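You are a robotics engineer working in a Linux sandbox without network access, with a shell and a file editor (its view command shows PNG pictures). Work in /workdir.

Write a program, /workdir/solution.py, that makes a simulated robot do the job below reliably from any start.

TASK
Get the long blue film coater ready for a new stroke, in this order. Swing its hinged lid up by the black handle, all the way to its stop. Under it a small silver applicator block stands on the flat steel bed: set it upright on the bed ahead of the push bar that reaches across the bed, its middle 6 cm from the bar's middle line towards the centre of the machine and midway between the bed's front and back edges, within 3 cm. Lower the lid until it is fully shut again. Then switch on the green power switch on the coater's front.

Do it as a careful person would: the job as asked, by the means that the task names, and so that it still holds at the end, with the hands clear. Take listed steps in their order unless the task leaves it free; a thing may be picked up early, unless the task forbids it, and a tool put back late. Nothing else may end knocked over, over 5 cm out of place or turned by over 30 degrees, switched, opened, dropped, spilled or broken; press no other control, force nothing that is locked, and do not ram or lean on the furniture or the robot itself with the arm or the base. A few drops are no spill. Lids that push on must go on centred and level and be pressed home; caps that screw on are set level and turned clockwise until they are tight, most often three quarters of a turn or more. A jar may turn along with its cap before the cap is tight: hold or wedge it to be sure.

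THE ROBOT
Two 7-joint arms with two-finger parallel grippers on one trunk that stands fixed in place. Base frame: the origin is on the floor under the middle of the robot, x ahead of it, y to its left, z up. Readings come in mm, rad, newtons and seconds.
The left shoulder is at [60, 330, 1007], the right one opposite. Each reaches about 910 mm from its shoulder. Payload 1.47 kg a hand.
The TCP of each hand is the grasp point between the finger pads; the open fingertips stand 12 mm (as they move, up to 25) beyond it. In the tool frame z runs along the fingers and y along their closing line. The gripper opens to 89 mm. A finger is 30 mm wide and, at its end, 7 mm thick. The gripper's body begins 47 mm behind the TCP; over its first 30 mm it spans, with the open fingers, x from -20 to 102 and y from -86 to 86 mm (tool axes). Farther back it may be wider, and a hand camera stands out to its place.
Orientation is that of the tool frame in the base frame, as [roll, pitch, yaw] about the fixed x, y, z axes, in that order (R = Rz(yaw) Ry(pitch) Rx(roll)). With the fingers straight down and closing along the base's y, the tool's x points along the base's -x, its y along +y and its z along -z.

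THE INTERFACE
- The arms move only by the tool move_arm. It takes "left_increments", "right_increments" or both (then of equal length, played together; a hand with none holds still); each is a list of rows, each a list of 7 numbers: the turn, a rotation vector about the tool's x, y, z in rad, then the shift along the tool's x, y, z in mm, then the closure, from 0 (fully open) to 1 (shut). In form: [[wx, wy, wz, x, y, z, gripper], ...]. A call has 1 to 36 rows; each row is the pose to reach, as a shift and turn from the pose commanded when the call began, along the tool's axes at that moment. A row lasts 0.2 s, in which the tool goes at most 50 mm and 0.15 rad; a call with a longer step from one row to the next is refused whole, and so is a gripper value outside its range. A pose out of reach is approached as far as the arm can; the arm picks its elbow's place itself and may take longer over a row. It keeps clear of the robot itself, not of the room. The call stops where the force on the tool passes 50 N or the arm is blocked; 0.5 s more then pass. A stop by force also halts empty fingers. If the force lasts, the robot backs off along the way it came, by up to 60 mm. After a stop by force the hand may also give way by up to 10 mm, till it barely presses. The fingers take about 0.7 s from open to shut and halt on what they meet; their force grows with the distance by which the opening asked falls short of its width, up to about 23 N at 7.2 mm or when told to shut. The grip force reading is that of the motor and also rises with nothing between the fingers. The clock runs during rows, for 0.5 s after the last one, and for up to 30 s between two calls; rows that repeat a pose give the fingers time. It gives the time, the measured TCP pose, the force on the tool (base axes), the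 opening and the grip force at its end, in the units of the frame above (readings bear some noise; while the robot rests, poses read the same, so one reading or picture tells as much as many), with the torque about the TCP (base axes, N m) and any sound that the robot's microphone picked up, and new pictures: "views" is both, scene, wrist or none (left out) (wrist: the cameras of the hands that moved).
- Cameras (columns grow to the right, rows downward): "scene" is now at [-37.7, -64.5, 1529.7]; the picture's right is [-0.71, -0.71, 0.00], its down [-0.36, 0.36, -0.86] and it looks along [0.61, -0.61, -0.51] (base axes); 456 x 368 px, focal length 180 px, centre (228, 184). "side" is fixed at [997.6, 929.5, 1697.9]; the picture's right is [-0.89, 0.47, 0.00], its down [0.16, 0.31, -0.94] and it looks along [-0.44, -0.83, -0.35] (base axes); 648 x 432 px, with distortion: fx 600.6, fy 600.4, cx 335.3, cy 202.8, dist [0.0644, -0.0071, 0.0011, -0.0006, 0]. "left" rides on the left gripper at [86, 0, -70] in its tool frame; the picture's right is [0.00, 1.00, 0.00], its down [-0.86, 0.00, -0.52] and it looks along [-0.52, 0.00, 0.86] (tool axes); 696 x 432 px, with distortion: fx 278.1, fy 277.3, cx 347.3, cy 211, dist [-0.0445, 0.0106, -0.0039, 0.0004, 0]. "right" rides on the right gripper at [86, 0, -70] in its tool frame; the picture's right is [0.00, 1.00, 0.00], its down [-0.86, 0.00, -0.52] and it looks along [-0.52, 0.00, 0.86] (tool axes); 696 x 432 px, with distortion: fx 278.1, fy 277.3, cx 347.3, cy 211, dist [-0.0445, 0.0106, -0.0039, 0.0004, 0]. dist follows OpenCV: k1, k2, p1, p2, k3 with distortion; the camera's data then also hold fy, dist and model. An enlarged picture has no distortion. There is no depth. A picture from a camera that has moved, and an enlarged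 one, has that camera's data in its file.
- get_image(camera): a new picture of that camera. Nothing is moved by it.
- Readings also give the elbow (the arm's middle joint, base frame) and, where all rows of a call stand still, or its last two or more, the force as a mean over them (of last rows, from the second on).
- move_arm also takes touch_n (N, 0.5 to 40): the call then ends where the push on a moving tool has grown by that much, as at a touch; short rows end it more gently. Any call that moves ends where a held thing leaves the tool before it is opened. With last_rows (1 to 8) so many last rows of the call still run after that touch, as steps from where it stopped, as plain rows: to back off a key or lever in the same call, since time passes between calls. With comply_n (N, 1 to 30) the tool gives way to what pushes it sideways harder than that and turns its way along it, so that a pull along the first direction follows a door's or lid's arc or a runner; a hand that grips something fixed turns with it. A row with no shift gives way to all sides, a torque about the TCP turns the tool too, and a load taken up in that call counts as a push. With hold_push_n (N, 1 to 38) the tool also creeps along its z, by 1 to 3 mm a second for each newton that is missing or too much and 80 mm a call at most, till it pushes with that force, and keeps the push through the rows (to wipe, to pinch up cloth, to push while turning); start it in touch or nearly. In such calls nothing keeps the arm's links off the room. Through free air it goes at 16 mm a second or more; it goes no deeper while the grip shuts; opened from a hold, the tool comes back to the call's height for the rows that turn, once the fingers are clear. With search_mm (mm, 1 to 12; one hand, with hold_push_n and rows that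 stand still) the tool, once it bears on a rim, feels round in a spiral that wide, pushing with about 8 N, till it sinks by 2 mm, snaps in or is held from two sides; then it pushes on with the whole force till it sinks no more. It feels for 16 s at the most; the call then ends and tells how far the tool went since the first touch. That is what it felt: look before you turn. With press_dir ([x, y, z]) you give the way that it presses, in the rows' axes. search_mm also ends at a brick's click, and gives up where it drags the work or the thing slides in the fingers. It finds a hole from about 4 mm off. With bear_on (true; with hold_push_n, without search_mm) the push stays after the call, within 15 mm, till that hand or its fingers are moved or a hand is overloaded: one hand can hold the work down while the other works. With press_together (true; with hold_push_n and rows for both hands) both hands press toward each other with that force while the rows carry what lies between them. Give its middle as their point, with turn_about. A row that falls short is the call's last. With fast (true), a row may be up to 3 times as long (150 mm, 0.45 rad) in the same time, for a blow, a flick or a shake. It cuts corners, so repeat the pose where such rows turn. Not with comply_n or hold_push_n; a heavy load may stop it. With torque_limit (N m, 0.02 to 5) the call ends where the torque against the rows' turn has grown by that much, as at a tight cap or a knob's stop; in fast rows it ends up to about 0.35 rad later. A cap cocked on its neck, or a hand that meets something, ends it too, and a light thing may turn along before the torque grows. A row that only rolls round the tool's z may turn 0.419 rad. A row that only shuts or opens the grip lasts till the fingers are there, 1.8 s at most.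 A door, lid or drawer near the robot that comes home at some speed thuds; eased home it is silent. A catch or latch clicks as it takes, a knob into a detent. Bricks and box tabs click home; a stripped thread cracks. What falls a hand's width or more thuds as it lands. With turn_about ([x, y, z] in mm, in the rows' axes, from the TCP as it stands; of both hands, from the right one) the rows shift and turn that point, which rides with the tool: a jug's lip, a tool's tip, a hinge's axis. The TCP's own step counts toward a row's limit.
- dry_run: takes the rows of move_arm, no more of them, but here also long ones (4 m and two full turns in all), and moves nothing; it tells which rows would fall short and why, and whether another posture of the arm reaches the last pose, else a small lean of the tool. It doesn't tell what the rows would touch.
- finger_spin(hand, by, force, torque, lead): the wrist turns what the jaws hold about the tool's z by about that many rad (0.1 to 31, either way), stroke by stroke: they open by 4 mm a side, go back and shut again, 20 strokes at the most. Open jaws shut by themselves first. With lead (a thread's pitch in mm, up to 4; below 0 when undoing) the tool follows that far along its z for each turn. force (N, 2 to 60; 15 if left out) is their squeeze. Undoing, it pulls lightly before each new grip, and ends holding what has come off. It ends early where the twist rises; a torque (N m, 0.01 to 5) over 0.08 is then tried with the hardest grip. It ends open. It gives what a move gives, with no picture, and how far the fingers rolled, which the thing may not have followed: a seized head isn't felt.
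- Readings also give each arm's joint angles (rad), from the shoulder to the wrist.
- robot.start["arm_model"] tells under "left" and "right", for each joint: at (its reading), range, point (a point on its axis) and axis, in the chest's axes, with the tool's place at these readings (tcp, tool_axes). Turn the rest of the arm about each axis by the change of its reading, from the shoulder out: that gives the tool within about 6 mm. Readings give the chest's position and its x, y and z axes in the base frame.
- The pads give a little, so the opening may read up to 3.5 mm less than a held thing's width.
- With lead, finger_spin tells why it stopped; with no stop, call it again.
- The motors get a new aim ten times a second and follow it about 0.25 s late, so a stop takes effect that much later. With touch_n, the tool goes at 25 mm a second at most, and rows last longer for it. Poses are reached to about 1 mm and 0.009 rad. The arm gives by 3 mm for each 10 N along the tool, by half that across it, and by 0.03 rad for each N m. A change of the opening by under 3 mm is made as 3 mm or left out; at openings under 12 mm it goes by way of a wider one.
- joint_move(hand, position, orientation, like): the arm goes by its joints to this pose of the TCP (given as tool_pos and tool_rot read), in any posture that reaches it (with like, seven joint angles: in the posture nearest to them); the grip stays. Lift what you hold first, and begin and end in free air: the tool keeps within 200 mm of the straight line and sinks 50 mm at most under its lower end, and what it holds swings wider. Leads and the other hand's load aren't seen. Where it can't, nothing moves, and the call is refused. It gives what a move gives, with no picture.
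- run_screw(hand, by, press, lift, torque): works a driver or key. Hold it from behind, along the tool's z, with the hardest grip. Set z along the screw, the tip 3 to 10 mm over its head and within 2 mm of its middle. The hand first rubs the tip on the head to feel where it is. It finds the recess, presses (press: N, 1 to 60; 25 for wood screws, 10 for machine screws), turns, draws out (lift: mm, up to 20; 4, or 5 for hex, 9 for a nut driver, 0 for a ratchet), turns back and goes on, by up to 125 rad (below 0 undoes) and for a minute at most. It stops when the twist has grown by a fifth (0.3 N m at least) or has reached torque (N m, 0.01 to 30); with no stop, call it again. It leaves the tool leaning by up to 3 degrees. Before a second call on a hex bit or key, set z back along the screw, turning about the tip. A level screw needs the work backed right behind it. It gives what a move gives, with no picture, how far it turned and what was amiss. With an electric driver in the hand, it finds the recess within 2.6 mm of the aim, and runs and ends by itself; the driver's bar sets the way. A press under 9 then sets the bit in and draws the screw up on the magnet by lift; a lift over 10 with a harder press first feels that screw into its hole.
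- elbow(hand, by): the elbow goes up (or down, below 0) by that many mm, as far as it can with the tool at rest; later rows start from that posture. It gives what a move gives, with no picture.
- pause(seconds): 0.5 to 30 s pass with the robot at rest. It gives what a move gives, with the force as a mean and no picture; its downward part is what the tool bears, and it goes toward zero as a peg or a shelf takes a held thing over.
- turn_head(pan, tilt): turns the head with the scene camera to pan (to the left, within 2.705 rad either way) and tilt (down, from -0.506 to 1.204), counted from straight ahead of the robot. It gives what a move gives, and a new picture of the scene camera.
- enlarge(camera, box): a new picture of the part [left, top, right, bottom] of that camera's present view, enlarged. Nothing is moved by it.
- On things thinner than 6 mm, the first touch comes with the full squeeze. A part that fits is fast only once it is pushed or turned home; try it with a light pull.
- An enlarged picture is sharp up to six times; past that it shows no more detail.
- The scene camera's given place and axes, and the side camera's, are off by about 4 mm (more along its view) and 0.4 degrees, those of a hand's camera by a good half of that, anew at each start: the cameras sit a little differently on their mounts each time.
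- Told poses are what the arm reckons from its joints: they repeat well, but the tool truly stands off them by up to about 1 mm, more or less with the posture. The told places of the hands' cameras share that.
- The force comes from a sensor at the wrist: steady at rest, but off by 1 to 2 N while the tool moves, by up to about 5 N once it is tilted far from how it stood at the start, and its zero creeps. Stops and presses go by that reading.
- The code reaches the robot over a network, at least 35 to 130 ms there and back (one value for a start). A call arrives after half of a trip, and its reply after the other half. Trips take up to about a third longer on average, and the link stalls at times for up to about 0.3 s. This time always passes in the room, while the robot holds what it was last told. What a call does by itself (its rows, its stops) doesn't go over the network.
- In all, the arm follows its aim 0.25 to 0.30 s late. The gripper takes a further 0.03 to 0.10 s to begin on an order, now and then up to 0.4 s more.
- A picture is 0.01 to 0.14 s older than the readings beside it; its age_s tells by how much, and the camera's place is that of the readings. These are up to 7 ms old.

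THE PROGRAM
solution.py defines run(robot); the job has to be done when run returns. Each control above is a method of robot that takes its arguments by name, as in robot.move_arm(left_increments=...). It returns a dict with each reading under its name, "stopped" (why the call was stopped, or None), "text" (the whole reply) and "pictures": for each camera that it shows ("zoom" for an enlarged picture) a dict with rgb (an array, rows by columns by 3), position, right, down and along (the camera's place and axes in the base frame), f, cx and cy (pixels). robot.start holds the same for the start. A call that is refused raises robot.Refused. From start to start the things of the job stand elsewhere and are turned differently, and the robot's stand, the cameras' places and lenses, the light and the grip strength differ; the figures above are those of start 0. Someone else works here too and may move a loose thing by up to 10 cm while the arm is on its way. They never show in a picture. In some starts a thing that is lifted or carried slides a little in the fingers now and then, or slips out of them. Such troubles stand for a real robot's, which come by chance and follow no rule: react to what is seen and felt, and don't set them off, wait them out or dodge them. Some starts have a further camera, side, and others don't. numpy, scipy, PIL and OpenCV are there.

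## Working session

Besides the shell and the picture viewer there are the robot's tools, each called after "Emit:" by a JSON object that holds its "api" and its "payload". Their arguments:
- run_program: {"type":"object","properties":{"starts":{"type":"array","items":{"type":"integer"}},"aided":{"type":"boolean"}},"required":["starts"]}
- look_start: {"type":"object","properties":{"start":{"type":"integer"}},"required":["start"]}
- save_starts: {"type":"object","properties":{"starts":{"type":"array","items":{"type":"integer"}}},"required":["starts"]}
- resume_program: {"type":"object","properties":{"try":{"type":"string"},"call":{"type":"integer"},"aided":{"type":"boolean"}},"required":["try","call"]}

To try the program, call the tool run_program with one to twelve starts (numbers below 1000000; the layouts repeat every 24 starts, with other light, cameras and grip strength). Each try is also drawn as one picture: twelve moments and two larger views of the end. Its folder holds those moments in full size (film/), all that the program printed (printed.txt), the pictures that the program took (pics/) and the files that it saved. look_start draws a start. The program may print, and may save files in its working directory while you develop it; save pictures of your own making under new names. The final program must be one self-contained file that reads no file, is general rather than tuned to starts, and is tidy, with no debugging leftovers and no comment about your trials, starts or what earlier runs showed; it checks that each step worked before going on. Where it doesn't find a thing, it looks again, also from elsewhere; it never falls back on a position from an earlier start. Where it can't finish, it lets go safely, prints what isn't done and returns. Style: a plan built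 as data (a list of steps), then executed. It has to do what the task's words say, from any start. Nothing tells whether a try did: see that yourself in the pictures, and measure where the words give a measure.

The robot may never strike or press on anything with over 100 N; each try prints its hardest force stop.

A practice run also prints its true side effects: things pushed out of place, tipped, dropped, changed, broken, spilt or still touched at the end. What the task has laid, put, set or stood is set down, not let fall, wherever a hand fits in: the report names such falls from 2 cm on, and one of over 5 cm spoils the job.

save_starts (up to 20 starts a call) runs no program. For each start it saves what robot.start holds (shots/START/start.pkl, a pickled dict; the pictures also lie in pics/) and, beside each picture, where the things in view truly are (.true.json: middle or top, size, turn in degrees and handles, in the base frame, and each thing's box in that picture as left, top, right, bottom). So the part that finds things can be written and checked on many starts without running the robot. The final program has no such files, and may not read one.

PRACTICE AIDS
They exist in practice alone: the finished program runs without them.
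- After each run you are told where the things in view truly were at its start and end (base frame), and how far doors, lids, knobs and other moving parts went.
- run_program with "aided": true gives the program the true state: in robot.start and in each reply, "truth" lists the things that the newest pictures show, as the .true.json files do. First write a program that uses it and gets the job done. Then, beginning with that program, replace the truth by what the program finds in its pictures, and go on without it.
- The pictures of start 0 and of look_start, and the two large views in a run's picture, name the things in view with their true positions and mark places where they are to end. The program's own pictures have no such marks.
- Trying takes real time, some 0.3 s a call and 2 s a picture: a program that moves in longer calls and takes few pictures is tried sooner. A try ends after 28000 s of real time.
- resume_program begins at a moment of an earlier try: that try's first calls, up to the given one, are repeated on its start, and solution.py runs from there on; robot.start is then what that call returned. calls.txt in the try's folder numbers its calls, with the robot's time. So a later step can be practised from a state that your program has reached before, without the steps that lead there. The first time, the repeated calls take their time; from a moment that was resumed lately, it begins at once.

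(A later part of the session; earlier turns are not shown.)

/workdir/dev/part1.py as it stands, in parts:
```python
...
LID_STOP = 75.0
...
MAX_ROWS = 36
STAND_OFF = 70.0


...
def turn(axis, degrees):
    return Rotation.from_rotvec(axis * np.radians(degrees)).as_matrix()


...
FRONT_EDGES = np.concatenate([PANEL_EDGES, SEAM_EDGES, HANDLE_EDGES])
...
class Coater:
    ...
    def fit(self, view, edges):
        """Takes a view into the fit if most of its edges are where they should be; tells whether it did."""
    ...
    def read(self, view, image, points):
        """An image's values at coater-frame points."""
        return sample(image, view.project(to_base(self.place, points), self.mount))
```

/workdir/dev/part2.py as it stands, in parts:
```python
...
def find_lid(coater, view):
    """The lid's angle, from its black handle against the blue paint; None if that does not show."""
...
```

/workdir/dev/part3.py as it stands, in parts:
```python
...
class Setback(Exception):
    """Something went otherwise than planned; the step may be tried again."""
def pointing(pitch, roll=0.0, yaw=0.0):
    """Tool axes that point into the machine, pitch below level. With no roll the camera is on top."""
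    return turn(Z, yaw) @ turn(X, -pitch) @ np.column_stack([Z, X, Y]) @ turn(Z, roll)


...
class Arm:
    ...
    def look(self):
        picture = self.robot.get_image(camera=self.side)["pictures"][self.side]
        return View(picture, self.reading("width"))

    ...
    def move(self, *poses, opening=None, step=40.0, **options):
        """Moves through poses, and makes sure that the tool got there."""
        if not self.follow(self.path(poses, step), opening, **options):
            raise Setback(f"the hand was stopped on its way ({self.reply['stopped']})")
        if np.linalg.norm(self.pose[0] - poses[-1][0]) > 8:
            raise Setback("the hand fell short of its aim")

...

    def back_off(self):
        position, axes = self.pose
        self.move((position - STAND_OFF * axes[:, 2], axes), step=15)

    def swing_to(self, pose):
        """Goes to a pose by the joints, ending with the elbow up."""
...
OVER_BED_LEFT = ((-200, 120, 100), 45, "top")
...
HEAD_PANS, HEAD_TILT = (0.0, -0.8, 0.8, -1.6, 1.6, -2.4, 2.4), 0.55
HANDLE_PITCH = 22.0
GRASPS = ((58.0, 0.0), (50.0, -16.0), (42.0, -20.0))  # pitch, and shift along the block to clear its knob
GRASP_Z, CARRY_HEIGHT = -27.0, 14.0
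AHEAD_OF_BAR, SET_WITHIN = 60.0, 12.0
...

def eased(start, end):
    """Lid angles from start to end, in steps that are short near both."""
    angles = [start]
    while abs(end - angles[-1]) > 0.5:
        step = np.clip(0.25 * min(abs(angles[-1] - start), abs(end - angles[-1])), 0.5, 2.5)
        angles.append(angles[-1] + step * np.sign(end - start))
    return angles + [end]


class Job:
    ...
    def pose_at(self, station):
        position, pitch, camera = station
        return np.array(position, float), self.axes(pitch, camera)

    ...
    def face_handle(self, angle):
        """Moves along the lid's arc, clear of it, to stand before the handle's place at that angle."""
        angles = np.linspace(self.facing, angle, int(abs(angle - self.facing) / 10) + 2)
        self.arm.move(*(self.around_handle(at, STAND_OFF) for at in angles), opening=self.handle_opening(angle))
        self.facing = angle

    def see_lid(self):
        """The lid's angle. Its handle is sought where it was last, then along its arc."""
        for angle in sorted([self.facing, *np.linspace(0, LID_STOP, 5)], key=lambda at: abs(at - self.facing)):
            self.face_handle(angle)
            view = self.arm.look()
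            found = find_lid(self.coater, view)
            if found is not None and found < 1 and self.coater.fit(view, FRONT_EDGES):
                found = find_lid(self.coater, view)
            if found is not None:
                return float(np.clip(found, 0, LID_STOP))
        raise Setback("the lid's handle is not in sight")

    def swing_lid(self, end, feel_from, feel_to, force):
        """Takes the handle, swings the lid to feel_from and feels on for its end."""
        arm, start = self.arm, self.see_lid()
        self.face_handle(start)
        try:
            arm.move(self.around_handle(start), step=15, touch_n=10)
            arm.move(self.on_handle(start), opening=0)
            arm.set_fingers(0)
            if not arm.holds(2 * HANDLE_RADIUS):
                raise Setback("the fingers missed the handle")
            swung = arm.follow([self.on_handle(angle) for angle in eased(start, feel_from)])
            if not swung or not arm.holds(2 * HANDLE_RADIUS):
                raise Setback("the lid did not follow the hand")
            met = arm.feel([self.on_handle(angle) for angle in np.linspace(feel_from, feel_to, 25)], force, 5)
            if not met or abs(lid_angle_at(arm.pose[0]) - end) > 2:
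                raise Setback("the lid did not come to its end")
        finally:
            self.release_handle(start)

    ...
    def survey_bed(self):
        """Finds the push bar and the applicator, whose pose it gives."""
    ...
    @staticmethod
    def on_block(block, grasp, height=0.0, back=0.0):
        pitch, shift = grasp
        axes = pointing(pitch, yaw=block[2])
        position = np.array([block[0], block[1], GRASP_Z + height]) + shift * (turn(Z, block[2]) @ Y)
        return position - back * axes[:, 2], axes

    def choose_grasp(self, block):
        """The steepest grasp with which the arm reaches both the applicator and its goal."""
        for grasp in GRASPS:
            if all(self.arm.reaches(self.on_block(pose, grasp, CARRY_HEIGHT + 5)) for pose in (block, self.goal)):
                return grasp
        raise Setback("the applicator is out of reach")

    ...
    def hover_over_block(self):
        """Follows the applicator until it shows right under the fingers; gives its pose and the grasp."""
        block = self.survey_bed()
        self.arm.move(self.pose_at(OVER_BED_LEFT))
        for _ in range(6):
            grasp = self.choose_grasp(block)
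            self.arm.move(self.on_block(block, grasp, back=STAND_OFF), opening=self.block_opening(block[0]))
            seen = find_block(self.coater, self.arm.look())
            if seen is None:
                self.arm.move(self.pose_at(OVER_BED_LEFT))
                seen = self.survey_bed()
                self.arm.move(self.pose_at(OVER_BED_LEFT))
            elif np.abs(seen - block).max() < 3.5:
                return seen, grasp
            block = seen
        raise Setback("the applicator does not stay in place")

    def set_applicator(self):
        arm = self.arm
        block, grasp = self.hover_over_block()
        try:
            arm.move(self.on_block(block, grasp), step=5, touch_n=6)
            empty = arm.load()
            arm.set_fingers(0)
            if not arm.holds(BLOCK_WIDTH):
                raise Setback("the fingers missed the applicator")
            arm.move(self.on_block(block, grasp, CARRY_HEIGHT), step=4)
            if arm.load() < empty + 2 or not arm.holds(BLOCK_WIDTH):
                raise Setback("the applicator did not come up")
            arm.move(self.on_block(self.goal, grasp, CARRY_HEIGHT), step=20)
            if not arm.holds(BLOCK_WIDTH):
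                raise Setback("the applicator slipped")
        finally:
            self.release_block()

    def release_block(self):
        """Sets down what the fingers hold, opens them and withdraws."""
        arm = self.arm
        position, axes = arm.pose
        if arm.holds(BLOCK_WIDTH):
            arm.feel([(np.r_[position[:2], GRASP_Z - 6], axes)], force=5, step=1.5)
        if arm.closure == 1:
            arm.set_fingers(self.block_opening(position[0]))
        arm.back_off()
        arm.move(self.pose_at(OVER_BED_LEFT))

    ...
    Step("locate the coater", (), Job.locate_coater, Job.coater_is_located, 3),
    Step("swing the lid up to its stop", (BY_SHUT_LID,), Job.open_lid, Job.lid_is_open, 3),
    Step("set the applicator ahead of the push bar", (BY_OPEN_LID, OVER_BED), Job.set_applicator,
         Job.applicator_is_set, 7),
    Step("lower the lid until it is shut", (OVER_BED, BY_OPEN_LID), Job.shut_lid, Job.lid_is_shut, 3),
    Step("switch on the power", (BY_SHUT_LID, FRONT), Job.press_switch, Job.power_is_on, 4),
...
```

Emit:
{"api": "run_program", "payload": {"starts": [0,4], "aided": true}}

```text
start 0: the program ran to its end; ended at 293 s after 168 calls; force stops 0; side effects: none; picture: runs/014_start0/film.png
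truly, at the start (base frame, mm): film coater lid middle [610.0, -547.0, 1128.0], turned to -0.0 degrees (shut 0.0, open 75.0); film coater power switch middle [601.0, -219.0, 892.0], turned to -12.0 degrees (shut -12.0, open 12.0); film coater speed dial middle [341.0, -468.0, 906.0], turned to 0.0 degrees (shut 0.0, open 120.0); film coater home button middle [412.0, -400.0, 885.0], slid to -0.0 (shut 0.0, open 2.0); film coater coat button middle [443.0, -369.0, 885.0], slid to -0.0 (shut 0.0, open 2.0); film coater vacuum button middle [473.0, -339.0, 885.0], slid to -0.0 (shut 0.0, open 2.0); film coater heat button middle [543.0, -272.0, 874.0], slid to -0.0 (shut 0.0, open 2.0)
truly, at the end (base frame, mm): film coater lid middle [610.0, -547.0, 1128.0], turned to -0.0 degrees (shut 0.0, open 75.0); film coater power switch middle [601.0, -219.0, 892.0], turned to 12.0 degrees (shut -12.0, open 12.0); film coater coat button middle [443.0, -369.0, 885.0], slid to -0.0 (shut 0.0, open 2.0); film coater home button middle [412.0, -400.0, 885.0], slid to -0.0 (shut 0.0, open 2.0); film coater vacuum button middle [473.0, -339.0, 885.0], slid to -0.0 (shut 0.0, open 2.0); film coater speed dial middle [341.0, -468.0, 906.0], turned to 0.0 degrees (shut 0.0, open 120.0); film coater heat button middle [543.0, -272.0, 874.0], slid to -0.0 (shut 0.0, open 2.0)
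truly, parts that move: film coater lid turns from 0 (shut) to 75 (open) degrees: -0 at the start, -0 to 75 on the way, -0 at the end; film coater power switch turns from -12 (shut) to 12 (open) degrees: -12 at the start, -12 to 12 on the way, 12 at the end; film coater speed dial turns from 0 (shut) to 120 (open) degrees: 0 at the start, 0 to 0 on the way, 0 at the end; film coater home button slides from 0 (shut) to 2 (open) mm: -0 at the start, -0 to -0 on the way, -0 at the end; film coater coat button slides from 0 (shut) to 2 (open) mm: -0 at the start, -0 to -0 on the way, -0 at the end; film coater vacuum button slides from 0 (shut) to 2 (open) mm: -0 at the start, -0 to -0 on the way, -0 at the end; film coater heat button slides from 0 (shut) to 2 (open) mm: -0 at the start, -0 to -0 on the way, -0 at the end; film coater push bar slides from 0 (shut) to 200 (open) mm: 0 at the start, 0 to 0 on the way, 0 at the end
Done: locate the coater.
Could not yet swing the lid up to its stop: the lid did not follow the hand.
Done: swing the lid up to its stop.
The applicator stands 62 mm from its place.
Could not yet set the applicator ahead of the push bar: the check failed.
Could not yet set the applicator ahead of the push bar: the applicator did not come up.
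The applicator stands 301 mm from its place.
Could not yet set the applicator ahead of the push bar: the check failed.
The applicator stands 5 mm from its place.
Done: set the applicator ahead of the push bar.
Could not yet lower the lid until it is shut: the lid did not follow the hand.
Could not yet lower the lid until it is shut: the hand was stopped on its way (stopped in row 4 (right hand): the force on the tool changed by as much as was asked; the commanded pose now lies on the row's line, as far along as the tool got).
Done: lower the lid until it is shut.
Could not yet switch on the power: the check failed.
Done: switch on the power.

start 4: the program ran to its end; ended at 323 s after 190 calls; force stops 0; side effects: none; picture: runs/014_start4/film.png
truly, at the start (base frame, mm): film coater lid middle [547.0, 610.0, 1128.0], turned to -0.0 degrees (shut 0.0, open 75.0); film coater power switch middle [219.0, 601.0, 892.0], turned to -12.0 degrees (shut -12.0, open 12.0); film coater heat button middle [272.0, 543.0, 874.0], slid to -0.0 (shut 0.0, open 2.0); film coater vacuum button middle [339.0, 473.0, 885.0], slid to -0.0 (shut 0.0, open 2.0)
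truly, at the end (base frame, mm): film coater lid middle [547.0, 610.0, 1128.0], turned to -0.0 degrees (shut 0.0, open 75.0); film coater power switch middle [219.0, 601.0, 892.0], turned to 12.0 degrees (shut -12.0, open 12.0); film coater coat button middle [369.0, 443.0, 885.0], slid to -0.0 (shut 0.0, open 2.0); film coater home button middle [400.0, 412.0, 885.0], slid to -0.0 (shut 0.0, open 2.0); film coater speed dial middle [468.0, 341.0, 906.0], turned to 0.0 degrees (shut 0.0, open 120.0); film coater vacuum button middle [339.0, 473.0, 885.0], slid to -0.0 (shut 0.0, open 2.0); film coater heat button middle [272.0, 543.0, 874.0], slid to -0.0 (shut 0.0, open 2.0)
truly, parts that move: film coater lid turns from 0 (shut) to 75 (open) degrees: -0 at the start, -0 to 75 on the way, -0 at the end; film coater power switch turns from -12 (shut) to 12 (open) degrees: -12 at the start, -12 to 12 on the way, 12 at the end; film coater heat button slides from 0 (shut) to 2 (open) mm: -0 at the start, -0 to -0 on the way, -0 at the end; film coater vacuum button slides from 0 (shut) to 2 (open) mm: -0 at the start, -0 to -0 on the way, -0 at the end; film coater speed dial turns from 0 (shut) to 120 (open) degrees: 0 at the start, 0 to 0 on the way, 0 at the end; film coater coat button slides from 0 (shut) to 2 (open) mm: -0 at the start, -0 to -0 on the way, -0 at the end; film coater home button slides from 0 (shut) to 2 (open) mm: -0 at the start, -0 to -0 on the way, -0 at the end; film coater push bar slides from 0 (shut) to 200 (open) mm: 0 at the start, 0 to 0 on the way, 0 at the end
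Done: locate the coater.
Could not yet swing the lid up to its stop: the lid did not follow the hand.
Done: swing the lid up to its stop.
The applicator stands 62 mm from its place.
Could not yet set the applicator ahead of the push bar: the check failed.
The applicator stands 150 mm from its place.
Could not yet set the applicator ahead of the push bar: the check failed.
The applicator stands 320 mm from its place.
Could not yet set the applicator ahead of the push bar: the check failed.
Could not yet set the applicator ahead of the push bar: the hand was stopped on its way (stopped in row 10 (left hand): the held thing left the tool; the commanded pose is now the measured one).
The applicator stands 8 mm from its place.
Done: set the applicator ahead of the push bar.
Could not yet lower the lid until it is shut: the lid did not follow the hand.
Could not yet lower the lid until it is shut: the hand was stopped on its way (stopped in row 4 (left hand): the force on the tool changed by as much as was asked; the commanded pose now lies on the row's line, as far along as the tool got).
Done: lower the lid until it is shut.
Could not yet switch on the power: the check failed.
Done: switch on the power.
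```

```bash
cd /workdir && f(){ sed -E 's/ +/ /g; s/q \[[^]]*\]//; s/\((right|left) hand\): the force on the tool changed.*//; s/move_ //; s/ t [0-9.]+//' $1; }; f runs/014_start0/log.txt | grep -E "find_lid"; f runs/014_start0/log.txt | awk '/lower the lid until it is shut: the lid did/{f=1} /Done: lower/{f=0} f' | grep -v fit | cut -c1-120 | head -14; echo; for s in 0 4; do f runs/014_start$s/log.txt | grep -E "find_block|w 50" | cut -c1-130 | sed -E 's/find_block (None|\[[^]]*\])/\1/' | awk '/w 50/{ if(/-5\./||/stopped/||/-[0-4]\.[0-9]\] w/) print; next} {print}' | tail -32 | grep -v "^[0-9]* 2 p" | cut -c1-110; echo; done
```

```text
 12 find_lid 0.0 best 0.93 2nd 0.33 true [-0.0]
 12 find_lid 0.1 best 0.97 2nd 0.32 true [-0.0]
 25 find_lid None best 0.18 2nd 0.14 true [23.8]
 27 find_lid None best 0.26 2nd 0.17 true [23.8]
 29 find_lid None best 0.17 2nd 0.14 true [23.8]
 31 find_lid 23.6 best 0.97 2nd 0.58 true [23.8]
 41 find_lid 75.4 best 0.78 2nd 0.29 true [75.0]
 112 find_lid 75.2 best 0.75 2nd 0.29 true [75.0]
 125 find_lid None best 0.31 2nd 0.30 true [48.9]
 127 find_lid None best 0.39 2nd 0.34 true [48.9]
 129 find_lid 51.5 best 0.68 2nd 0.48 true [48.9]
 134 find_lid 50.1 best 0.91 2nd 0.21 true [49.8]
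 144 find_lid 0.1 best 0.96 2nd 0.32 true [-0.0]
 144 find_lid 0.1 best 0.96 2nd 0.32 true [-0.0]
## Could not yet lower the lid until it is shut: the lid did not follow the hand.
124 2 p [ 0.1 -64.1 27.3] F [-1. -0.8 -2.1] w 52.8  
 125 find_lid None best 0.31 2nd 0.30 true [48.9]
126 2 p [ 0.7 -65.4 25.9] F [-1.1 -0.8 -2.1] w 52.8  
 127 find_lid None best 0.39 2nd 0.34 true [48.9]
128 5 p [ -1. -42.6 144.2] F [-1.3 -0.8 -2.1] w 48.7  
 129 find_lid 51.5 best 0.68 2nd 0.48 true [48.9]
130 9 p [ -0.8 78.5 310.9] F [-1.3 -1. -2. ] w 42.0  
131 5 p [ -0.1 107.7 299.3] F [-1.2 -0.8 -2.5] w 42.0  stopped in row 4 
132 3 p [ -0.7 65.3 300.6] F [-1. -0.8 -2.2] w 42.0  
## Could not yet lower the lid until it is shut: the hand was stopped on its way (stopped in row 4 
133 2 p [ -0.1 66.2 300.8] F [-1.2 -0.9 -2.1] w 42.0  
 134 find_lid 50.1 best 0.91 2nd 0.21 true [49.8]
135 2 p [ 0.6 72.8 306.2] F [-1.3 -1. -2.2] w 42.0  

 45 [-126. 208. 0.] [-126. 208. 0.] 0.87 0.34 true [-123.7 209.6 -41.7] -0.0
 48 [-125. 208. 1.5] [-125. 208. 1.5] 0.82 0.39 true [-123.7 209.6 -41.7] -0.0
 60 [-287. 250. -11.5] [-287. 250. -11.5] 0.74 0.34 true [-284.7 252.2 -40.7] -12.0
 62 [-287. 250. -12.] [-287. 250. -12.] 0.76 0.35 true [-284.7 252.4 -40.7] -12.0
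 65 [-285. 250. -12.] [-285. 250. -12.] 0.80 0.40 true [-284.7 252.4 -40.7] -12.0
 76 [-287. 248. -10.5] [-287. 248. -10.5] 0.78 0.41 true [-284. 250.3 -40.8] -12.1
 79 [-285. 248. -11.5] [-285. 248. -11.5] 0.81 0.40 true [-284. 250.3 -40.8] -12.1
 91 [ -3. 206. 70.5] [ -3. 206. 70.5] 0.75 0.36 true [ -2.6 209. -41.8] 69.9
 93 [ -4. 206. 70.] [ -4. 206. 70.] 0.72 0.33 true [ -2.6 209. -41.8] 69.9
 96 [ -5. 207. 70.5] [ -5. 207. 70.5] 0.83 0.26 true [ -2.6 209. -41.8] 69.9
 108 [-304. 186. 0.] [-304. 186. 0.] 0.77 0.34 true [-303.1 190.2 -41.8] -0.1

 46 [-202. 257. 0.] [-202. 257. 0.] 0.76 0.33 true [-199.5 259.3 -41.7] -0.2
 49 [-203. 257. 0.] [-203. 257. 0.] 0.73 0.43 true [-199.5 259.3 -41.7] -0.2
 61 [-287. 250. -10.] [-287. 250. -10.] 0.76 0.37 true [-284.5 252.4 -41.7] -12.2
 63 [-287. 250. -10.] [-287. 250. -10.] 0.74 0.38 true [-284.4 252.4 -41.6] -12.2
 66 [-286. 246. -11.5] [-286. 246. -11.5] 0.68 0.44 true [-284.4 252.4 -41.6] -12.2
 68 [-289. 246. -12.] [-289. 246. -12.] 0.63 0.44 true [-284.4 252.4 -41.6] -12.2
 80 [-166. 133. -38.5] [-166. 133. -38.5] 0.56 0.34 true [-165.3 135.3 -42.6] -40.2
 82 [-166. 134. -38.5] [-166. 134. -38.5] 0.64 0.33 true [-165.3 135.3 -42.6] -40.2
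 85 [-204. 222. -41.5] [-204. 222. -41.5] 0.72 0.38 true [-202.4 225.2 -42.6] -40.2
 87 [-205. 223. -38.5] [-205. 223. -38.5] 0.66 0.41 true [-202.4 225.2 -42.6] -40.2
 99 [ 16. 199. 68.5] [ 16. 199. 68.5] 0.64 0.33 true [ 18.1 200.3 -42.5] 69.8
 101 [ 15. 200. 69.5] [ 15. 200. 69.5] 0.70 0.34 true [ 18.1 200.3 -42.5] 69.8
 104 [ 17. 199. 70.] [ 17. 199. 70.] 0.77 0.26 true [ 18.1 200.3 -42.5] 69.8
 115 [-18. 177. 84.5] [-18. 177. 84.5] 0.69 0.33 true [-15.2 177.1 -42.5] 82.8
 118 [-16. 176. 83.5] [-16. 176. 83.5] 0.79 0.34 true [-15.2 177.1 -42.5] 82.8
 130 [-305. 183. 3.5] [-305. 183. 3.5] 0.75 0.34 true [-302.9 184.5 -42.5] 2.8
```

```bash
cd /workdir && f(){ sed -E 's/ +/ /g; s/q \[[^]]*\]//; s/\((right|left) hand\): the force on the tool changed.*//; s/move_ //; s/ t [0-9.]+//' $1; }; f runs/014_start0/log.txt | awk '$1>=49 && $1<=87' | grep -v -E "fit|find_|##" | grep -E "w (50|49|[0-4])" | cut -c1-100; echo; f runs/014_start4/log.txt | awk '$1>=104 && $1<=114' | grep -v -E "fit|find_|##"| cut -c1-130
```

```text
51 2 p [-124.1 188.4 -26.6] F [ 0.6 -0.2 -1.1] w 49.9  
52 4 p [-125.3 187.7 -12.8] F [-0.6 -0.1 -6.6] w 49.9  
53 3 p [-125.1 187.9 -13. ] F [-0.5 -0.1 -6.7] w 49.9  
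54 9 p [-288.5 230.9 -13.7] F [-0.7 -0.3 -7.2] w 49.9  
55 13 p [-289.2 231.5 -25.7] F [-0.3 -1.3 -3. ] w 49.9  stopped in row 12 
68 2 p [-289.6 231.1 -27.6] F [-1.1 0.1 -1.4] w 49.9  
69 4 p [-288.5 229.9 -11.3] F [-2.1 1.1 0.8] w 49.9  
70 3 p [-288.5 229.7 -11.3] F [-1.8 1.3 1. ] w 49.9  
71 15 p [-288.7 229.6 -11.3] F [-0.4 -0.8 -2.1] w 49.9  stopped in row 5 
82 2 p [-288.9 228.3 -26.2] F [-0.9 -0.4 -1.4] w 49.9  
83 4 p [-289.3 228.5 -13.9] F [-0.6 -0.4 -6.9] w 49.9  
84 3 p [-289.2 228.8 -13.8] F [-0.8 -0.1 -6.9] w 49.9  
85 17 p [ 40. 193. -8.4] F [0.7 0.4 2.9] w 49.9  
86 17 p [ 40.1 193.2 -8.3] F [ 0.5 -0.4 -1.7] w 49.9  stopped in row 5 

105 14 p [ 16.6 199.5 -27.1] F [-0.1 -0.6 -0.5] w 73.7  
106 3 p [ 16.8 199.3 -27.2] F [-0.4 -0.4 -0.6] w 73.7  
107 2 p [ 17. 199.5 -26.9] F [-0.3 0.3 -0.6] w 49.9  
108 4 p [ 16.9 198.8 -14.2] F [-0.6 -0.5 -6. ] w 49.9  
109 3 p [ 16.8 198.9 -13.9] F [-0.6 -0.6 -5.7] w 49.9  
110 17 p [-157.4 194.4 -11.7] F [-0.6 -0.2 -0.3] w 0.0  stopped in row 10 (left hand): the held thing left the tool; the commanded
111 2 p [-157.2 194.5 -11.8] F [-0.6 -0.2 -0.4] w 74.5  
112 5 p [-137.2 162.9 47.4] F [-0.6 -0.1 -0.3] w 74.5  
113 6 p [-200.5 120.2 100.3] F [-0.6 -0.1 -0.6] w 74.5  
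114 4 p [-99.7 69.9 170.7] F [-0.8 -0.1 -0.9] w 88.9  
```

```bash
cd /workdir && python - <<'EOF'
s=open('/workdir/dev/part3.py').read()
def rep(a,b):
    global s
    assert s.count(a)==1,(a,s.count(a)); s=s.replace(a,b)
i=s.index('    def see_lid(self):'); j=s.index('    def swing_lid(')
s=s[:i]+'''    def see_lid_from(self, angle):
        self.face_handle(angle)
        view = self.arm.look()
        found = find_lid(self.coater, view)
        if found is not None and found < 1 and self.coater.fit(view, FRONT_EDGES):
            found = find_lid(self.coater, view)
        return None if found is None else float(np.clip(found, 0, LID_STOP))

    def see_lid(self):
        """The lid's angle, read from right before its handle. That is sought where it was last,
        then along its arc."""
        for angle in sorted([self.facing, *np.linspace(0, LID_STOP, 5)], key=lambda at: abs(at - self.facing)):
            found = self.see_lid_from(angle)
            if found is not None and abs(found - angle) > 3:
                found = self.see_lid_from(found)
            if found is not None:
                return found
        raise Setback("the lid's handle is not in sight")

'''+s[j:]
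rep('''    def back_off(self):
        position, axes = self.pose
        self.move((position - STAND_OFF * axes[:, 2], axes), step=15)

''','')
rep('''    def on_block(block, grasp, height=0.0, back=0.0):
        pitch, shift = grasp
        axes = pointing(pitch, yaw=block[2])
        position = np.array([block[0], block[1], GRASP_Z + height]) + shift * (turn(Z, block[2]) @ Y)
        return position - back * axes[:, 2], axes
''','''    def on_block(block, grasp, height=0.0):
        pitch, shift = grasp
        position = np.array([block[0], block[1], GRASP_Z + height]) + shift * (turn(Z, block[2]) @ Y)
        return position, pointing(pitch, yaw=block[2])
''')
rep('''def eased(start, end):''','''def withdrawn(pose):
    """A downward pose, drawn back along the fingers until they clear the applicator."""
    position, axes = pose
    return position + HOVER_HEIGHT * axes[:, 2] / axes[2, 2], axes


def eased(start, end):''')
rep('self.arm.move(self.on_block(block, grasp, back=STAND_OFF), opening=','self.arm.move(withdrawn(self.on_block(block, grasp)), opening=')
rep('''        arm.back_off()
        arm.move(self.pose_at(OVER_BED_LEFT))''','''        arm.move(withdrawn(arm.pose), step=15)
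        arm.move(self.pose_at(OVER_BED_LEFT))''')
rep('GRASP_Z, CARRY_HEIGHT = -27.0, 14.0','GRASP_Z, CARRY_HEIGHT, HOVER_HEIGHT = -27.0, 14.0, 60.0')
rep('HANDLE_PITCH = 22.0','HANDLE_PITCH, STAND_OFF = 22.0, 70.0')
rep('''        block = self.survey_bed()
        self.arm.move(self.pose_at(OVER_BED_LEFT))
        for _ in range(6):
            grasp = self.choose_grasp(block)
''','''        block = None
        for _ in range(6):
            if block is None:
                block = self.survey_bed()
                self.arm.move(self.pose_at(OVER_BED_LEFT))
            grasp = self.choose_grasp(block)
''')
rep('''                self.arm.move(self.pose_at(OVER_BED_LEFT))
                seen = self.survey_bed()
                self.arm.move(self.pose_at(OVER_BED_LEFT))
            elif np.abs(seen - block).max() < 3.5:
                return seen, grasp
''','''                self.arm.move(self.pose_at(OVER_BED_LEFT))
            else:
                seen[2] -= 180 * np.round((seen[2] - block[2]) / 180)
                if np.all(np.abs(seen - block) < (3.5, 5, 5)):
                    return seen, grasp
''')
rep('"the applicator does not stay in place"','"the applicator does not show under the fingers"')
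rep('arm.move(self.on_block(self.goal, grasp, CARRY_HEIGHT), step=20)','arm.move(self.on_block(self.goal, grasp, CARRY_HEIGHT), step=10, touch_n=8)')
rep('Job.applicator_is_set, 7)','Job.applicator_is_set, 12)')
rep('Job.lid_is_open, 3)','Job.lid_is_open, 4)')
rep('Job.lid_is_shut, 3)','Job.lid_is_shut, 4)')
open('/workdir/dev/part3.py','w').write(s)
s=open('/workdir/dev/part1.py').read()
rep('STAND_OFF = 70.0\n','')
open('/workdir/dev/part1.py','w').write(s)
EOF
cat > dev/build.sh <<'EOF'
#!/bin/bash
# final build: strips the dev-only score lines
cd /workdir && cat dev/part1.py dev/part2.py dev/part3.py | grep -v -E '^\s+[a-z_]+\.(dbg|scores) = ' > solution.py && python -c "import solution" && rm -rf __pycache__ && grep -c dbg solution.py
EOF
chmod +x dev/build.sh; cat dev/part1.py dev/part2.py dev/part3.py dev/fault.py dev/wrap.py > solution.py
```

```text
(no output)
```

Emit:
{"api": "run_program", "payload": {"starts": [0,4], "aided": true}}

```text
start 0: the program ran to its end; ended at 358 s after 184 calls; force stops 0; side effects: none; picture: runs/015_start0/film.png
truly, at the start (base frame, mm): film coater lid middle [610.0, -547.0, 1128.0], turned to -0.0 degrees (shut 0.0, open 75.0); film coater power switch middle [601.0, -219.0, 892.0], turned to -12.0 degrees (shut -12.0, open 12.0); film coater speed dial middle [341.0, -468.0, 906.0], turned to 0.0 degrees (shut 0.0, open 120.0); film coater home button middle [412.0, -400.0, 885.0], slid to -0.0 (shut 0.0, open 2.0); film coater coat button middle [443.0, -369.0, 885.0], slid to -0.0 (shut 0.0, open 2.0); film coater vacuum button middle [473.0, -339.0, 885.0], slid to -0.0 (shut 0.0, open 2.0); film coater heat button middle [543.0, -272.0, 874.0], slid to -0.0 (shut 0.0, open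 2.0)
truly, at the end (base frame, mm): film coater lid middle [610.0, -547.0, 1128.0], turned to -0.0 degrees (shut 0.0, open 75.0); film coater power switch middle [601.0, -219.0, 892.0], turned to 12.0 degrees (shut -12.0, open 12.0); film coater coat button middle [443.0, -369.0, 885.0], slid to -0.0 (shut 0.0, open 2.0); film coater home button middle [412.0, -400.0, 885.0], slid to -0.0 (shut 0.0, open 2.0); film coater vacuum button middle [473.0, -339.0, 885.0], slid to -0.0 (shut 0.0, open 2.0); film coater speed dial middle [341.0, -468.0, 906.0], turned to 0.0 degrees (shut 0.0, open 120.0); film coater heat button middle [543.0, -272.0, 874.0], slid to -0.0 (shut 0.0, open 2.0)
truly, parts that move: film coater lid turns from 0 (shut) to 75 (open) degrees: -0 at the start, -0 to 75 on the way, -0 at the end; film coater power switch turns from -12 (shut) to 12 (open) degrees: -12 at the start, -12 to 12 on the way, 12 at the end; film coater speed dial turns from 0 (shut) to 120 (open) degrees: 0 at the start, 0 to 0 on the way, 0 at the end; film coater home button slides from 0 (shut) to 2 (open) mm: -0 at the start, -0 to -0 on the way, -0 at the end; film coater coat button slides from 0 (shut) to 2 (open) mm: -0 at the start, -0 to -0 on the way, -0 at the end; film coater vacuum button slides from 0 (shut) to 2 (open) mm: -0 at the start, -0 to -0 on the way, -0 at the end; film coater heat button slides from 0 (shut) to 2 (open) mm: -0 at the start, -0 to -0 on the way, -0 at the end; film coater push bar slides from 0 (shut) to 200 (open) mm: 0 at the start, 0 to 0 on the way, 0 at the end
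Done: locate the coater.
Could not yet swing the lid up to its stop: the lid did not follow the hand.
Done: swing the lid up to its stop.
The applicator stands 63 mm from its place.
Could not yet set the applicator ahead of the push bar: the check failed.
The applicator stands 148 mm from its place.
Could not yet set the applicator ahead of the push bar: the check failed.
The applicator stands 318 mm from its place.
Could not yet set the applicator ahead of the push bar: the check failed.
Could not yet set the applicator ahead of the push bar: the fingers missed the applicator.
The applicator stands 6 mm from its place.
Done: set the applicator ahead of the push bar.
Could not yet lower the lid until it is shut: the lid did not follow the hand.
Done: lower the lid until it is shut.
Could not yet switch on the power: the check failed.
Done: switch on the power.

start 4: the program ran to its end; ended at 352 s after 199 calls; force stops 0; side effects: none; picture: runs/015_start4/film.png
truly, at the start (base frame, mm): film coater lid middle [547.0, 610.0, 1128.0], turned to -0.0 degrees (shut 0.0, open 75.0); film coater power switch middle [219.0, 601.0, 892.0], turned to -12.0 degrees (shut -12.0, open 12.0); film coater heat button middle [272.0, 543.0, 874.0], slid to -0.0 (shut 0.0, open 2.0); film coater vacuum button middle [339.0, 473.0, 885.0], slid to -0.0 (shut 0.0, open 2.0)
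truly, at the end (base frame, mm): film coater lid middle [547.0, 610.0, 1128.0], turned to -0.0 degrees (shut 0.0, open 75.0); film coater power switch middle [219.0, 601.0, 892.0], turned to 12.0 degrees (shut -12.0, open 12.0); film coater coat button middle [369.0, 443.0, 885.0], slid to -0.0 (shut 0.0, open 2.0); film coater home button middle [400.0, 412.0, 885.0], slid to -0.0 (shut 0.0, open 2.0); film coater speed dial middle [468.0, 341.0, 906.0], turned to 0.0 degrees (shut 0.0, open 120.0); film coater vacuum button middle [339.0, 473.0, 885.0], slid to -0.0 (shut 0.0, open 2.0); film coater heat button middle [272.0, 543.0, 874.0], slid to -0.0 (shut 0.0, open 2.0)
truly, parts that move: film coater lid turns from 0 (shut) to 75 (open) degrees: -0 at the start, -0 to 75 on the way, -0 at the end; film coater power switch turns from -12 (shut) to 12 (open) degrees: -12 at the start, -12 to 12 on the way, 12 at the end; film coater heat button slides from 0 (shut) to 2 (open) mm: -0 at the start, -0 to -0 on the way, -0 at the end; film coater vacuum button slides from 0 (shut) to 2 (open) mm: -0 at the start, -0 to -0 on the way, -0 at the end; film coater speed dial turns from 0 (shut) to 120 (open) degrees: 0 at the start, 0 to 0 on the way, 0 at the end; film coater coat button slides from 0 (shut) to 2 (open) mm: -0 at the start, -0 to -0 on the way, -0 at the end; film coater home button slides from 0 (shut) to 2 (open) mm: -0 at the start, -0 to -0 on the way, -0 at the end; film coater push bar slides from 0 (shut) to 200 (open) mm: 0 at the start, 0 to 0 on the way, 0 at the end
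Done: locate the coater.
Could not yet swing the lid up to its stop: the lid did not follow the hand.
Done: swing the lid up to its stop.
Could not yet set the applicator ahead of the push bar: the hand was stopped on its way (stopped in row 4 (left hand): the force on the tool changed by as much as was asked; the commanded pose now lies on the row's line, as far along as the tool got).
The applicator stands 149 mm from its place.
Could not yet set the applicator ahead of the push bar: the check failed.
The applicator stands 320 mm from its place.
Could not yet set the applicator ahead of the push bar: the check failed.
Could not yet set the applicator ahead of the push bar: the applicator did not come up.
Could not yet set the applicator ahead of the push bar: the hand was stopped on its way (stopped in row 22 (left hand): the force on the tool changed by as much as was asked; the commanded pose now lies on the row's line, as far along as the tool got).
The applicator stands 0 mm from its place.
Done: set the applicator ahead of the push bar.
Could not yet lower the lid until it is shut: the lid did not follow the hand.
Done: lower the lid until it is shut.
Could not yet switch on the power: the check failed.
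Done: switch on the power.
```

```bash
cd /workdir && cat dev/build.sh && ls runs | tail -20 && tail -60 runs/015_start0/log.txt
```

```text
#!/bin/bash
# final build: strips the dev-only score lines
cd /workdir && cat dev/part1.py dev/part2.py dev/part3.py | grep -v -E '^\s+[a-z_]+\.(dbg|scores) = ' > solution.py && python -c "import solution" && rm -rf __pycache__ && grep -c dbg solution.py
012_start20
012_start3
012_start4
012_start5
012_start6
012_start7
012_start9
013_start11
013_start12
013_start13
013_start14
013_start15
013_start16
013_start23
013_start6
013_start8
014_start0
014_start4
015_start0
015_start4
137 move_ 2 t 277.7 p [  1.6 125.2 264.8] F [-1.1 -1.9 -0.8] w 44.4 q [-0.2 -0.4  0.   1.8 -0.9  0.8 -0.6]  
138 move_ 16 t 281.5 p [ -0.3 -64.7  25.1] F [-0.9 -1.1 -1.9] w 44.4 q [-0.1 -1.   0.3  2.8 -1.   0.8 -0. ]  
139 move_ 2 t 282.5 p [0.4 0.5 0.7] F [-0.9 -0.9 -1.9] w 0.0 q [-0.3 -0.8  0.3  2.7 -1.2  0.6  0.1]  
140 move_ 2 t 283.6 p [0.4 0.2 0.4] F [-1.  -1.1 -2.2] w 0.0 q [-0.3 -0.8  0.3  2.7 -1.2  0.6  0.1]  
141 move_ 2 t 284.6 p [-0.4 -0.3  0.5] F [-0.8 -1.1 -2.2] w 52.8 q [-0.3 -0.8  0.3  2.7 -1.2  0.6  0.1]  
142 move_ 5 t 286.2 p [  0.5 -65.2  26.1] F [-0.8 -0.9 -1.9] w 52.8 q [-0.1 -1.   0.3  2.8 -1.   0.8 -0.1]  
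## Could not yet lower the lid until it is shut: the lid did not follow the hand.
143 move_ 2 t 287.3 p [ -0.1 -64.5  26.2] F [-0.8 -0.8 -2. ] w 52.8 q [-0.1 -1.   0.3  2.8 -1.   0.8 -0.1]  
    144 find_lid None best 0.39 2nd 0.33 true [48.8]
145 move_ 2 t 288.6 p [  0.  -64.6  27.3] F [-0.8 -1.  -2.3] w 52.8 q [-0.1 -1.   0.3  2.8 -1.   0.8 -0.1]  
    146 find_lid None best 0.37 2nd 0.33 true [48.8]
147 move_ 5 t 290.6 p [ -0.1 -43.2 143.7] F [-1.2 -0.8 -1.8] w 48.7 q [-0.1 -0.9  0.2  2.4 -0.9  0.9 -0.3]  
    148 find_lid 51.3 best 0.67 2nd 0.46 true [48.8]
149 move_ 9 t 293.3 p [ -0.2  77.6 310.4] F [-0.9 -1.1 -1.8] w 42.0 q [-0.1 -0.4  0.1  1.8 -0.8  0.9 -0.7]  
    150 find_lid 48.9 best 0.78 2nd 0.23 true [48.8]
151 move_ 2 t 294.6 p [ -0.1  65.9 300.4] F [-1.  -0.8 -2.1] w 42.0 q [-0.1 -0.5  0.1  1.8 -0.8  0.9 -0.6]  
152 move_ 5 t 298.1 p [  0.6 131.  274. ] F [-1.  -1.1 -1.7] w 42.0 q [-0.2 -0.4 -0.   1.8 -0.9  0.8 -0.6]  
153 move_ 1 t 298.9 p [  0.2 130.3 271.7] F [-0.6 -1.  -1.8] w 21.5 q [-0.1 -0.4 -0.   1.8 -0.9  0.8 -0.6]  
154 move_ 2 t 300.0 p [  0.2 130.3 271.7] F [-0.3 -0.1 -2. ] w 21.5 q [-0.1 -0.4 -0.   1.8 -0.9  0.8 -0.6]  
155 move_ 34 t 307.4 p [ 0.4 -1.1  1.3] F [-1.3 -1.2 -2. ] w 21.5 q [-0.2 -0.8  0.3  2.7 -1.2  0.6  0.1]  
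156 move_ 25 t 308.7 p [ 0.4 -1.1  1.3] F [-1.  -1.4 -1.9] w 21.5 q [-0.2 -0.8  0.3  2.7 -1.2  0.6  0.1] stopped in row 3 (right hand): the force on the tool changed by as much as was asked; the commanded pose now l 
157 move_ 2 t 309.7 p [-0.3  1.2  1.2] F [-0.7 -1.3 -2.1] w 53.1 q [-0.2 -0.8  0.3  2.7 -1.2  0.6  0.1]  
158 move_ 5 t 311.5 p [  0.  -65.4  27.3] F [-0.7 -1.3 -1.8] w 53.1 q [-0.1 -1.   0.3  2.8 -1.   0.8 -0. ]  
159 move_ 2 t 312.6 p [ -0.  -64.   27.2] F [-0.8 -1.2 -1.9] w 53.1 q [-0.1 -1.   0.3  2.7 -1.   0.8 -0. ]  
    160 find_lid 0.1 best 0.95 2nd 0.32 true [-0.0]
    160 fit True 91 [-0.3  0.1 -0.1  0. ] [ 1.2  1.3  0.3  0.2  0.1 -0.2]
    160 find_lid 0.1 best 0.95 2nd 0.32 true [-0.0]
## Done: lower the lid until it is shut.
161 move_ 2 t 314.5 p [  -0.1 -100.3   59.6] F [-0.6 -0.8 -1.7] w 53.1 q [ 0.1 -1.   0.3  2.6 -0.7  1.1 -0.3]  
162 move_ 14 t 318.0 p [  -0.3 -129.5   60.3] F [ 0.1 -0.1 -0.9] w 53.1 q [ 0.6 -0.8 -0.1  2.3 -0.6  1.5 -1.9]  
163 move_ 7 t 320.8 p [-236.2 -125.1   21.8] F [ 0.1 -0.1 -0.7] w 88.7 q [ 0.6 -0.  -0.   1.8 -0.6  1.3 -1.6]  
164 move_ 5 t 323.2 p [-238.4 -115.3 -139.6] F [ 0.1 -0.1 -0.6] w 88.7 q [ 0.6  0.1 -0.   2.1 -0.7  0.9 -1.4]  
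    165 fit True 77 [-0.6 -0.2  0.3 -0. ] [ 1.4  1.2 -0.2  0.1  0.  -0.1]
    165 find_rocker [-238.6  -39.  -197.4] 575.0
166 move_ 2 t 324.9 p [-239.2  -78.6 -190.8] F [-0.4 -0.5 -0.5] w 0.0 q [ 0.5  0.2 -0.1  2.1 -0.8  0.8 -1.4]  
167 move_ 2 t 325.9 p [-238.7  -78.6 -190.9] F [-0.1 -0.1 -0.7] w 0.0 q [ 0.5  0.2 -0.1  2.1 -0.8  0.8 -1.4]  
168 move_ 29 t 330.9 p [-239.4  -62.3 -191.7] F [-0.1 -0.8 -0.8] w 0.0 q [ 0.5  0.2 -0.1  2.1 -0.7  0.8 -1.4] stopped in row 22 (right hand): the force on the tool changed by as much as was asked; the commanded pose now  
169 move_ 1 t 331.9 p [-238.   -84.7 -190.2] F [ 0.1 -0.1 -0.7] w 0.0 q [ 0.5  0.2 -0.1  2.1 -0.8  0.8 -1.4]  
170 move_ 14 t 335.4 p [   0.6 -131.    58.7] F [-0.1 -0.1 -0.7] w 88.7 q [ 0.6 -0.8 -0.1  2.3 -0.6  1.5 -1.9]  
171 move_ 1 t 336.2 p [  -0.1 -130.1   59.8] F [ 0.1 -0.1 -0.8] w 88.7 q [ 0.5 -0.8 -0.1  2.3 -0.6  1.5 -1.9]  
    172 fit True 202 [-0.6 -0.3  0.4 -0. ] [ 1.6  1.2 -0.4  0.1  0.  -0.1]
    172 display_is_lit 0.0 [20.36, 30.93]
173 move_ 3 t 338.2 p [  80.3 -139.7   90.6] F [ 0.3  0.3 -0.1] w 88.7 q [ 0.5 -0.9 -0.2  2.2 -0.5  1.7 -2. ]  
    174 fit True 196 [-0.7 -0.5  0.6 -0.1] [ 1.7  1.3 -0.6  0.1  0.  -0.1]
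    174 display_is_lit 0.0 [32.25, 35.56]
## Could not yet switch on the power: the check failed.
175 move_ 9 t 342.2 p [-236.2 -124.6   21.3] F [ 0.  -0.1 -0.8] w 88.7 q [ 0.6 -0.  -0.   1.8 -0.6  1.3 -1.7]  
176 move_ 5 t 344.6 p [-239.  -113.6 -139.1] F [ 0.   0.  -0.7] w 88.7 q [ 0.5  0.1 -0.   2.1 -0.7  0.9 -1.4]  
    177 fit True 78 [-0.5 -0.5  0.6 -0. ] [ 1.7  1.4 -0.5  0.2  0.  -0.1]
    177 find_rocker [-238.4  -39.  -197.5] 577.0
178 move_ 2 t 346.7 p [-238.3  -78.4 -178.4] F [-0.2 -0.2 -0.4] w 0.0 q [ 0.5  0.2 -0.1  2.1 -0.7  0.8 -1.4]  
179 move_ 2 t 347.8 p [-238.2  -78.5 -178.8] F [ 0.1 -0.2 -0.8] w 0.0 q [ 0.5  0.2 -0.1  2.1 -0.7  0.8 -1.4]  
180 move_ 29 t 353.0 p [-238.5  -61.2 -178.6] F [-0.1 -1.1 -0.7] w 0.0 q [ 0.5  0.2 -0.1  2.1 -0.7  0.8 -1.4] stopped in row 23 (right hand): the force on the tool changed by as much as was asked; the commanded pose now  HEARD: click
stopped in row 23 (rig
181 move_ 1 t 354.0 p [-238.   -85.2 -179. ] F [ 0.  -0.3 -0.7] w 0.0 q [ 0.5  0.1 -0.   2.1 -0.7  0.8 -1.4]  
182 move_ 14 t 357.4 p [  -1.2 -129.7   60.5] F [-0.1  0.1 -1. ] w 88.7 q [ 0.5 -0.8 -0.1  2.3 -0.5  1.5 -1.9]  
183 move_ 1 t 358.2 p [  -0.1 -129.5   61.3] F [ 0.   0.  -0.8] w 88.7 q [ 0.5 -0.8 -0.1  2.3 -0.6  1.5 -1.9]  
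    184 fit True 200 [-0.5 -0.5  0.6 -0. ] [ 1.7  1.3 -0.4  0.2  0.  -0.1]
    184 display_is_lit 1.0 [23.25, 253.12]
## Done: switch on the power.
```

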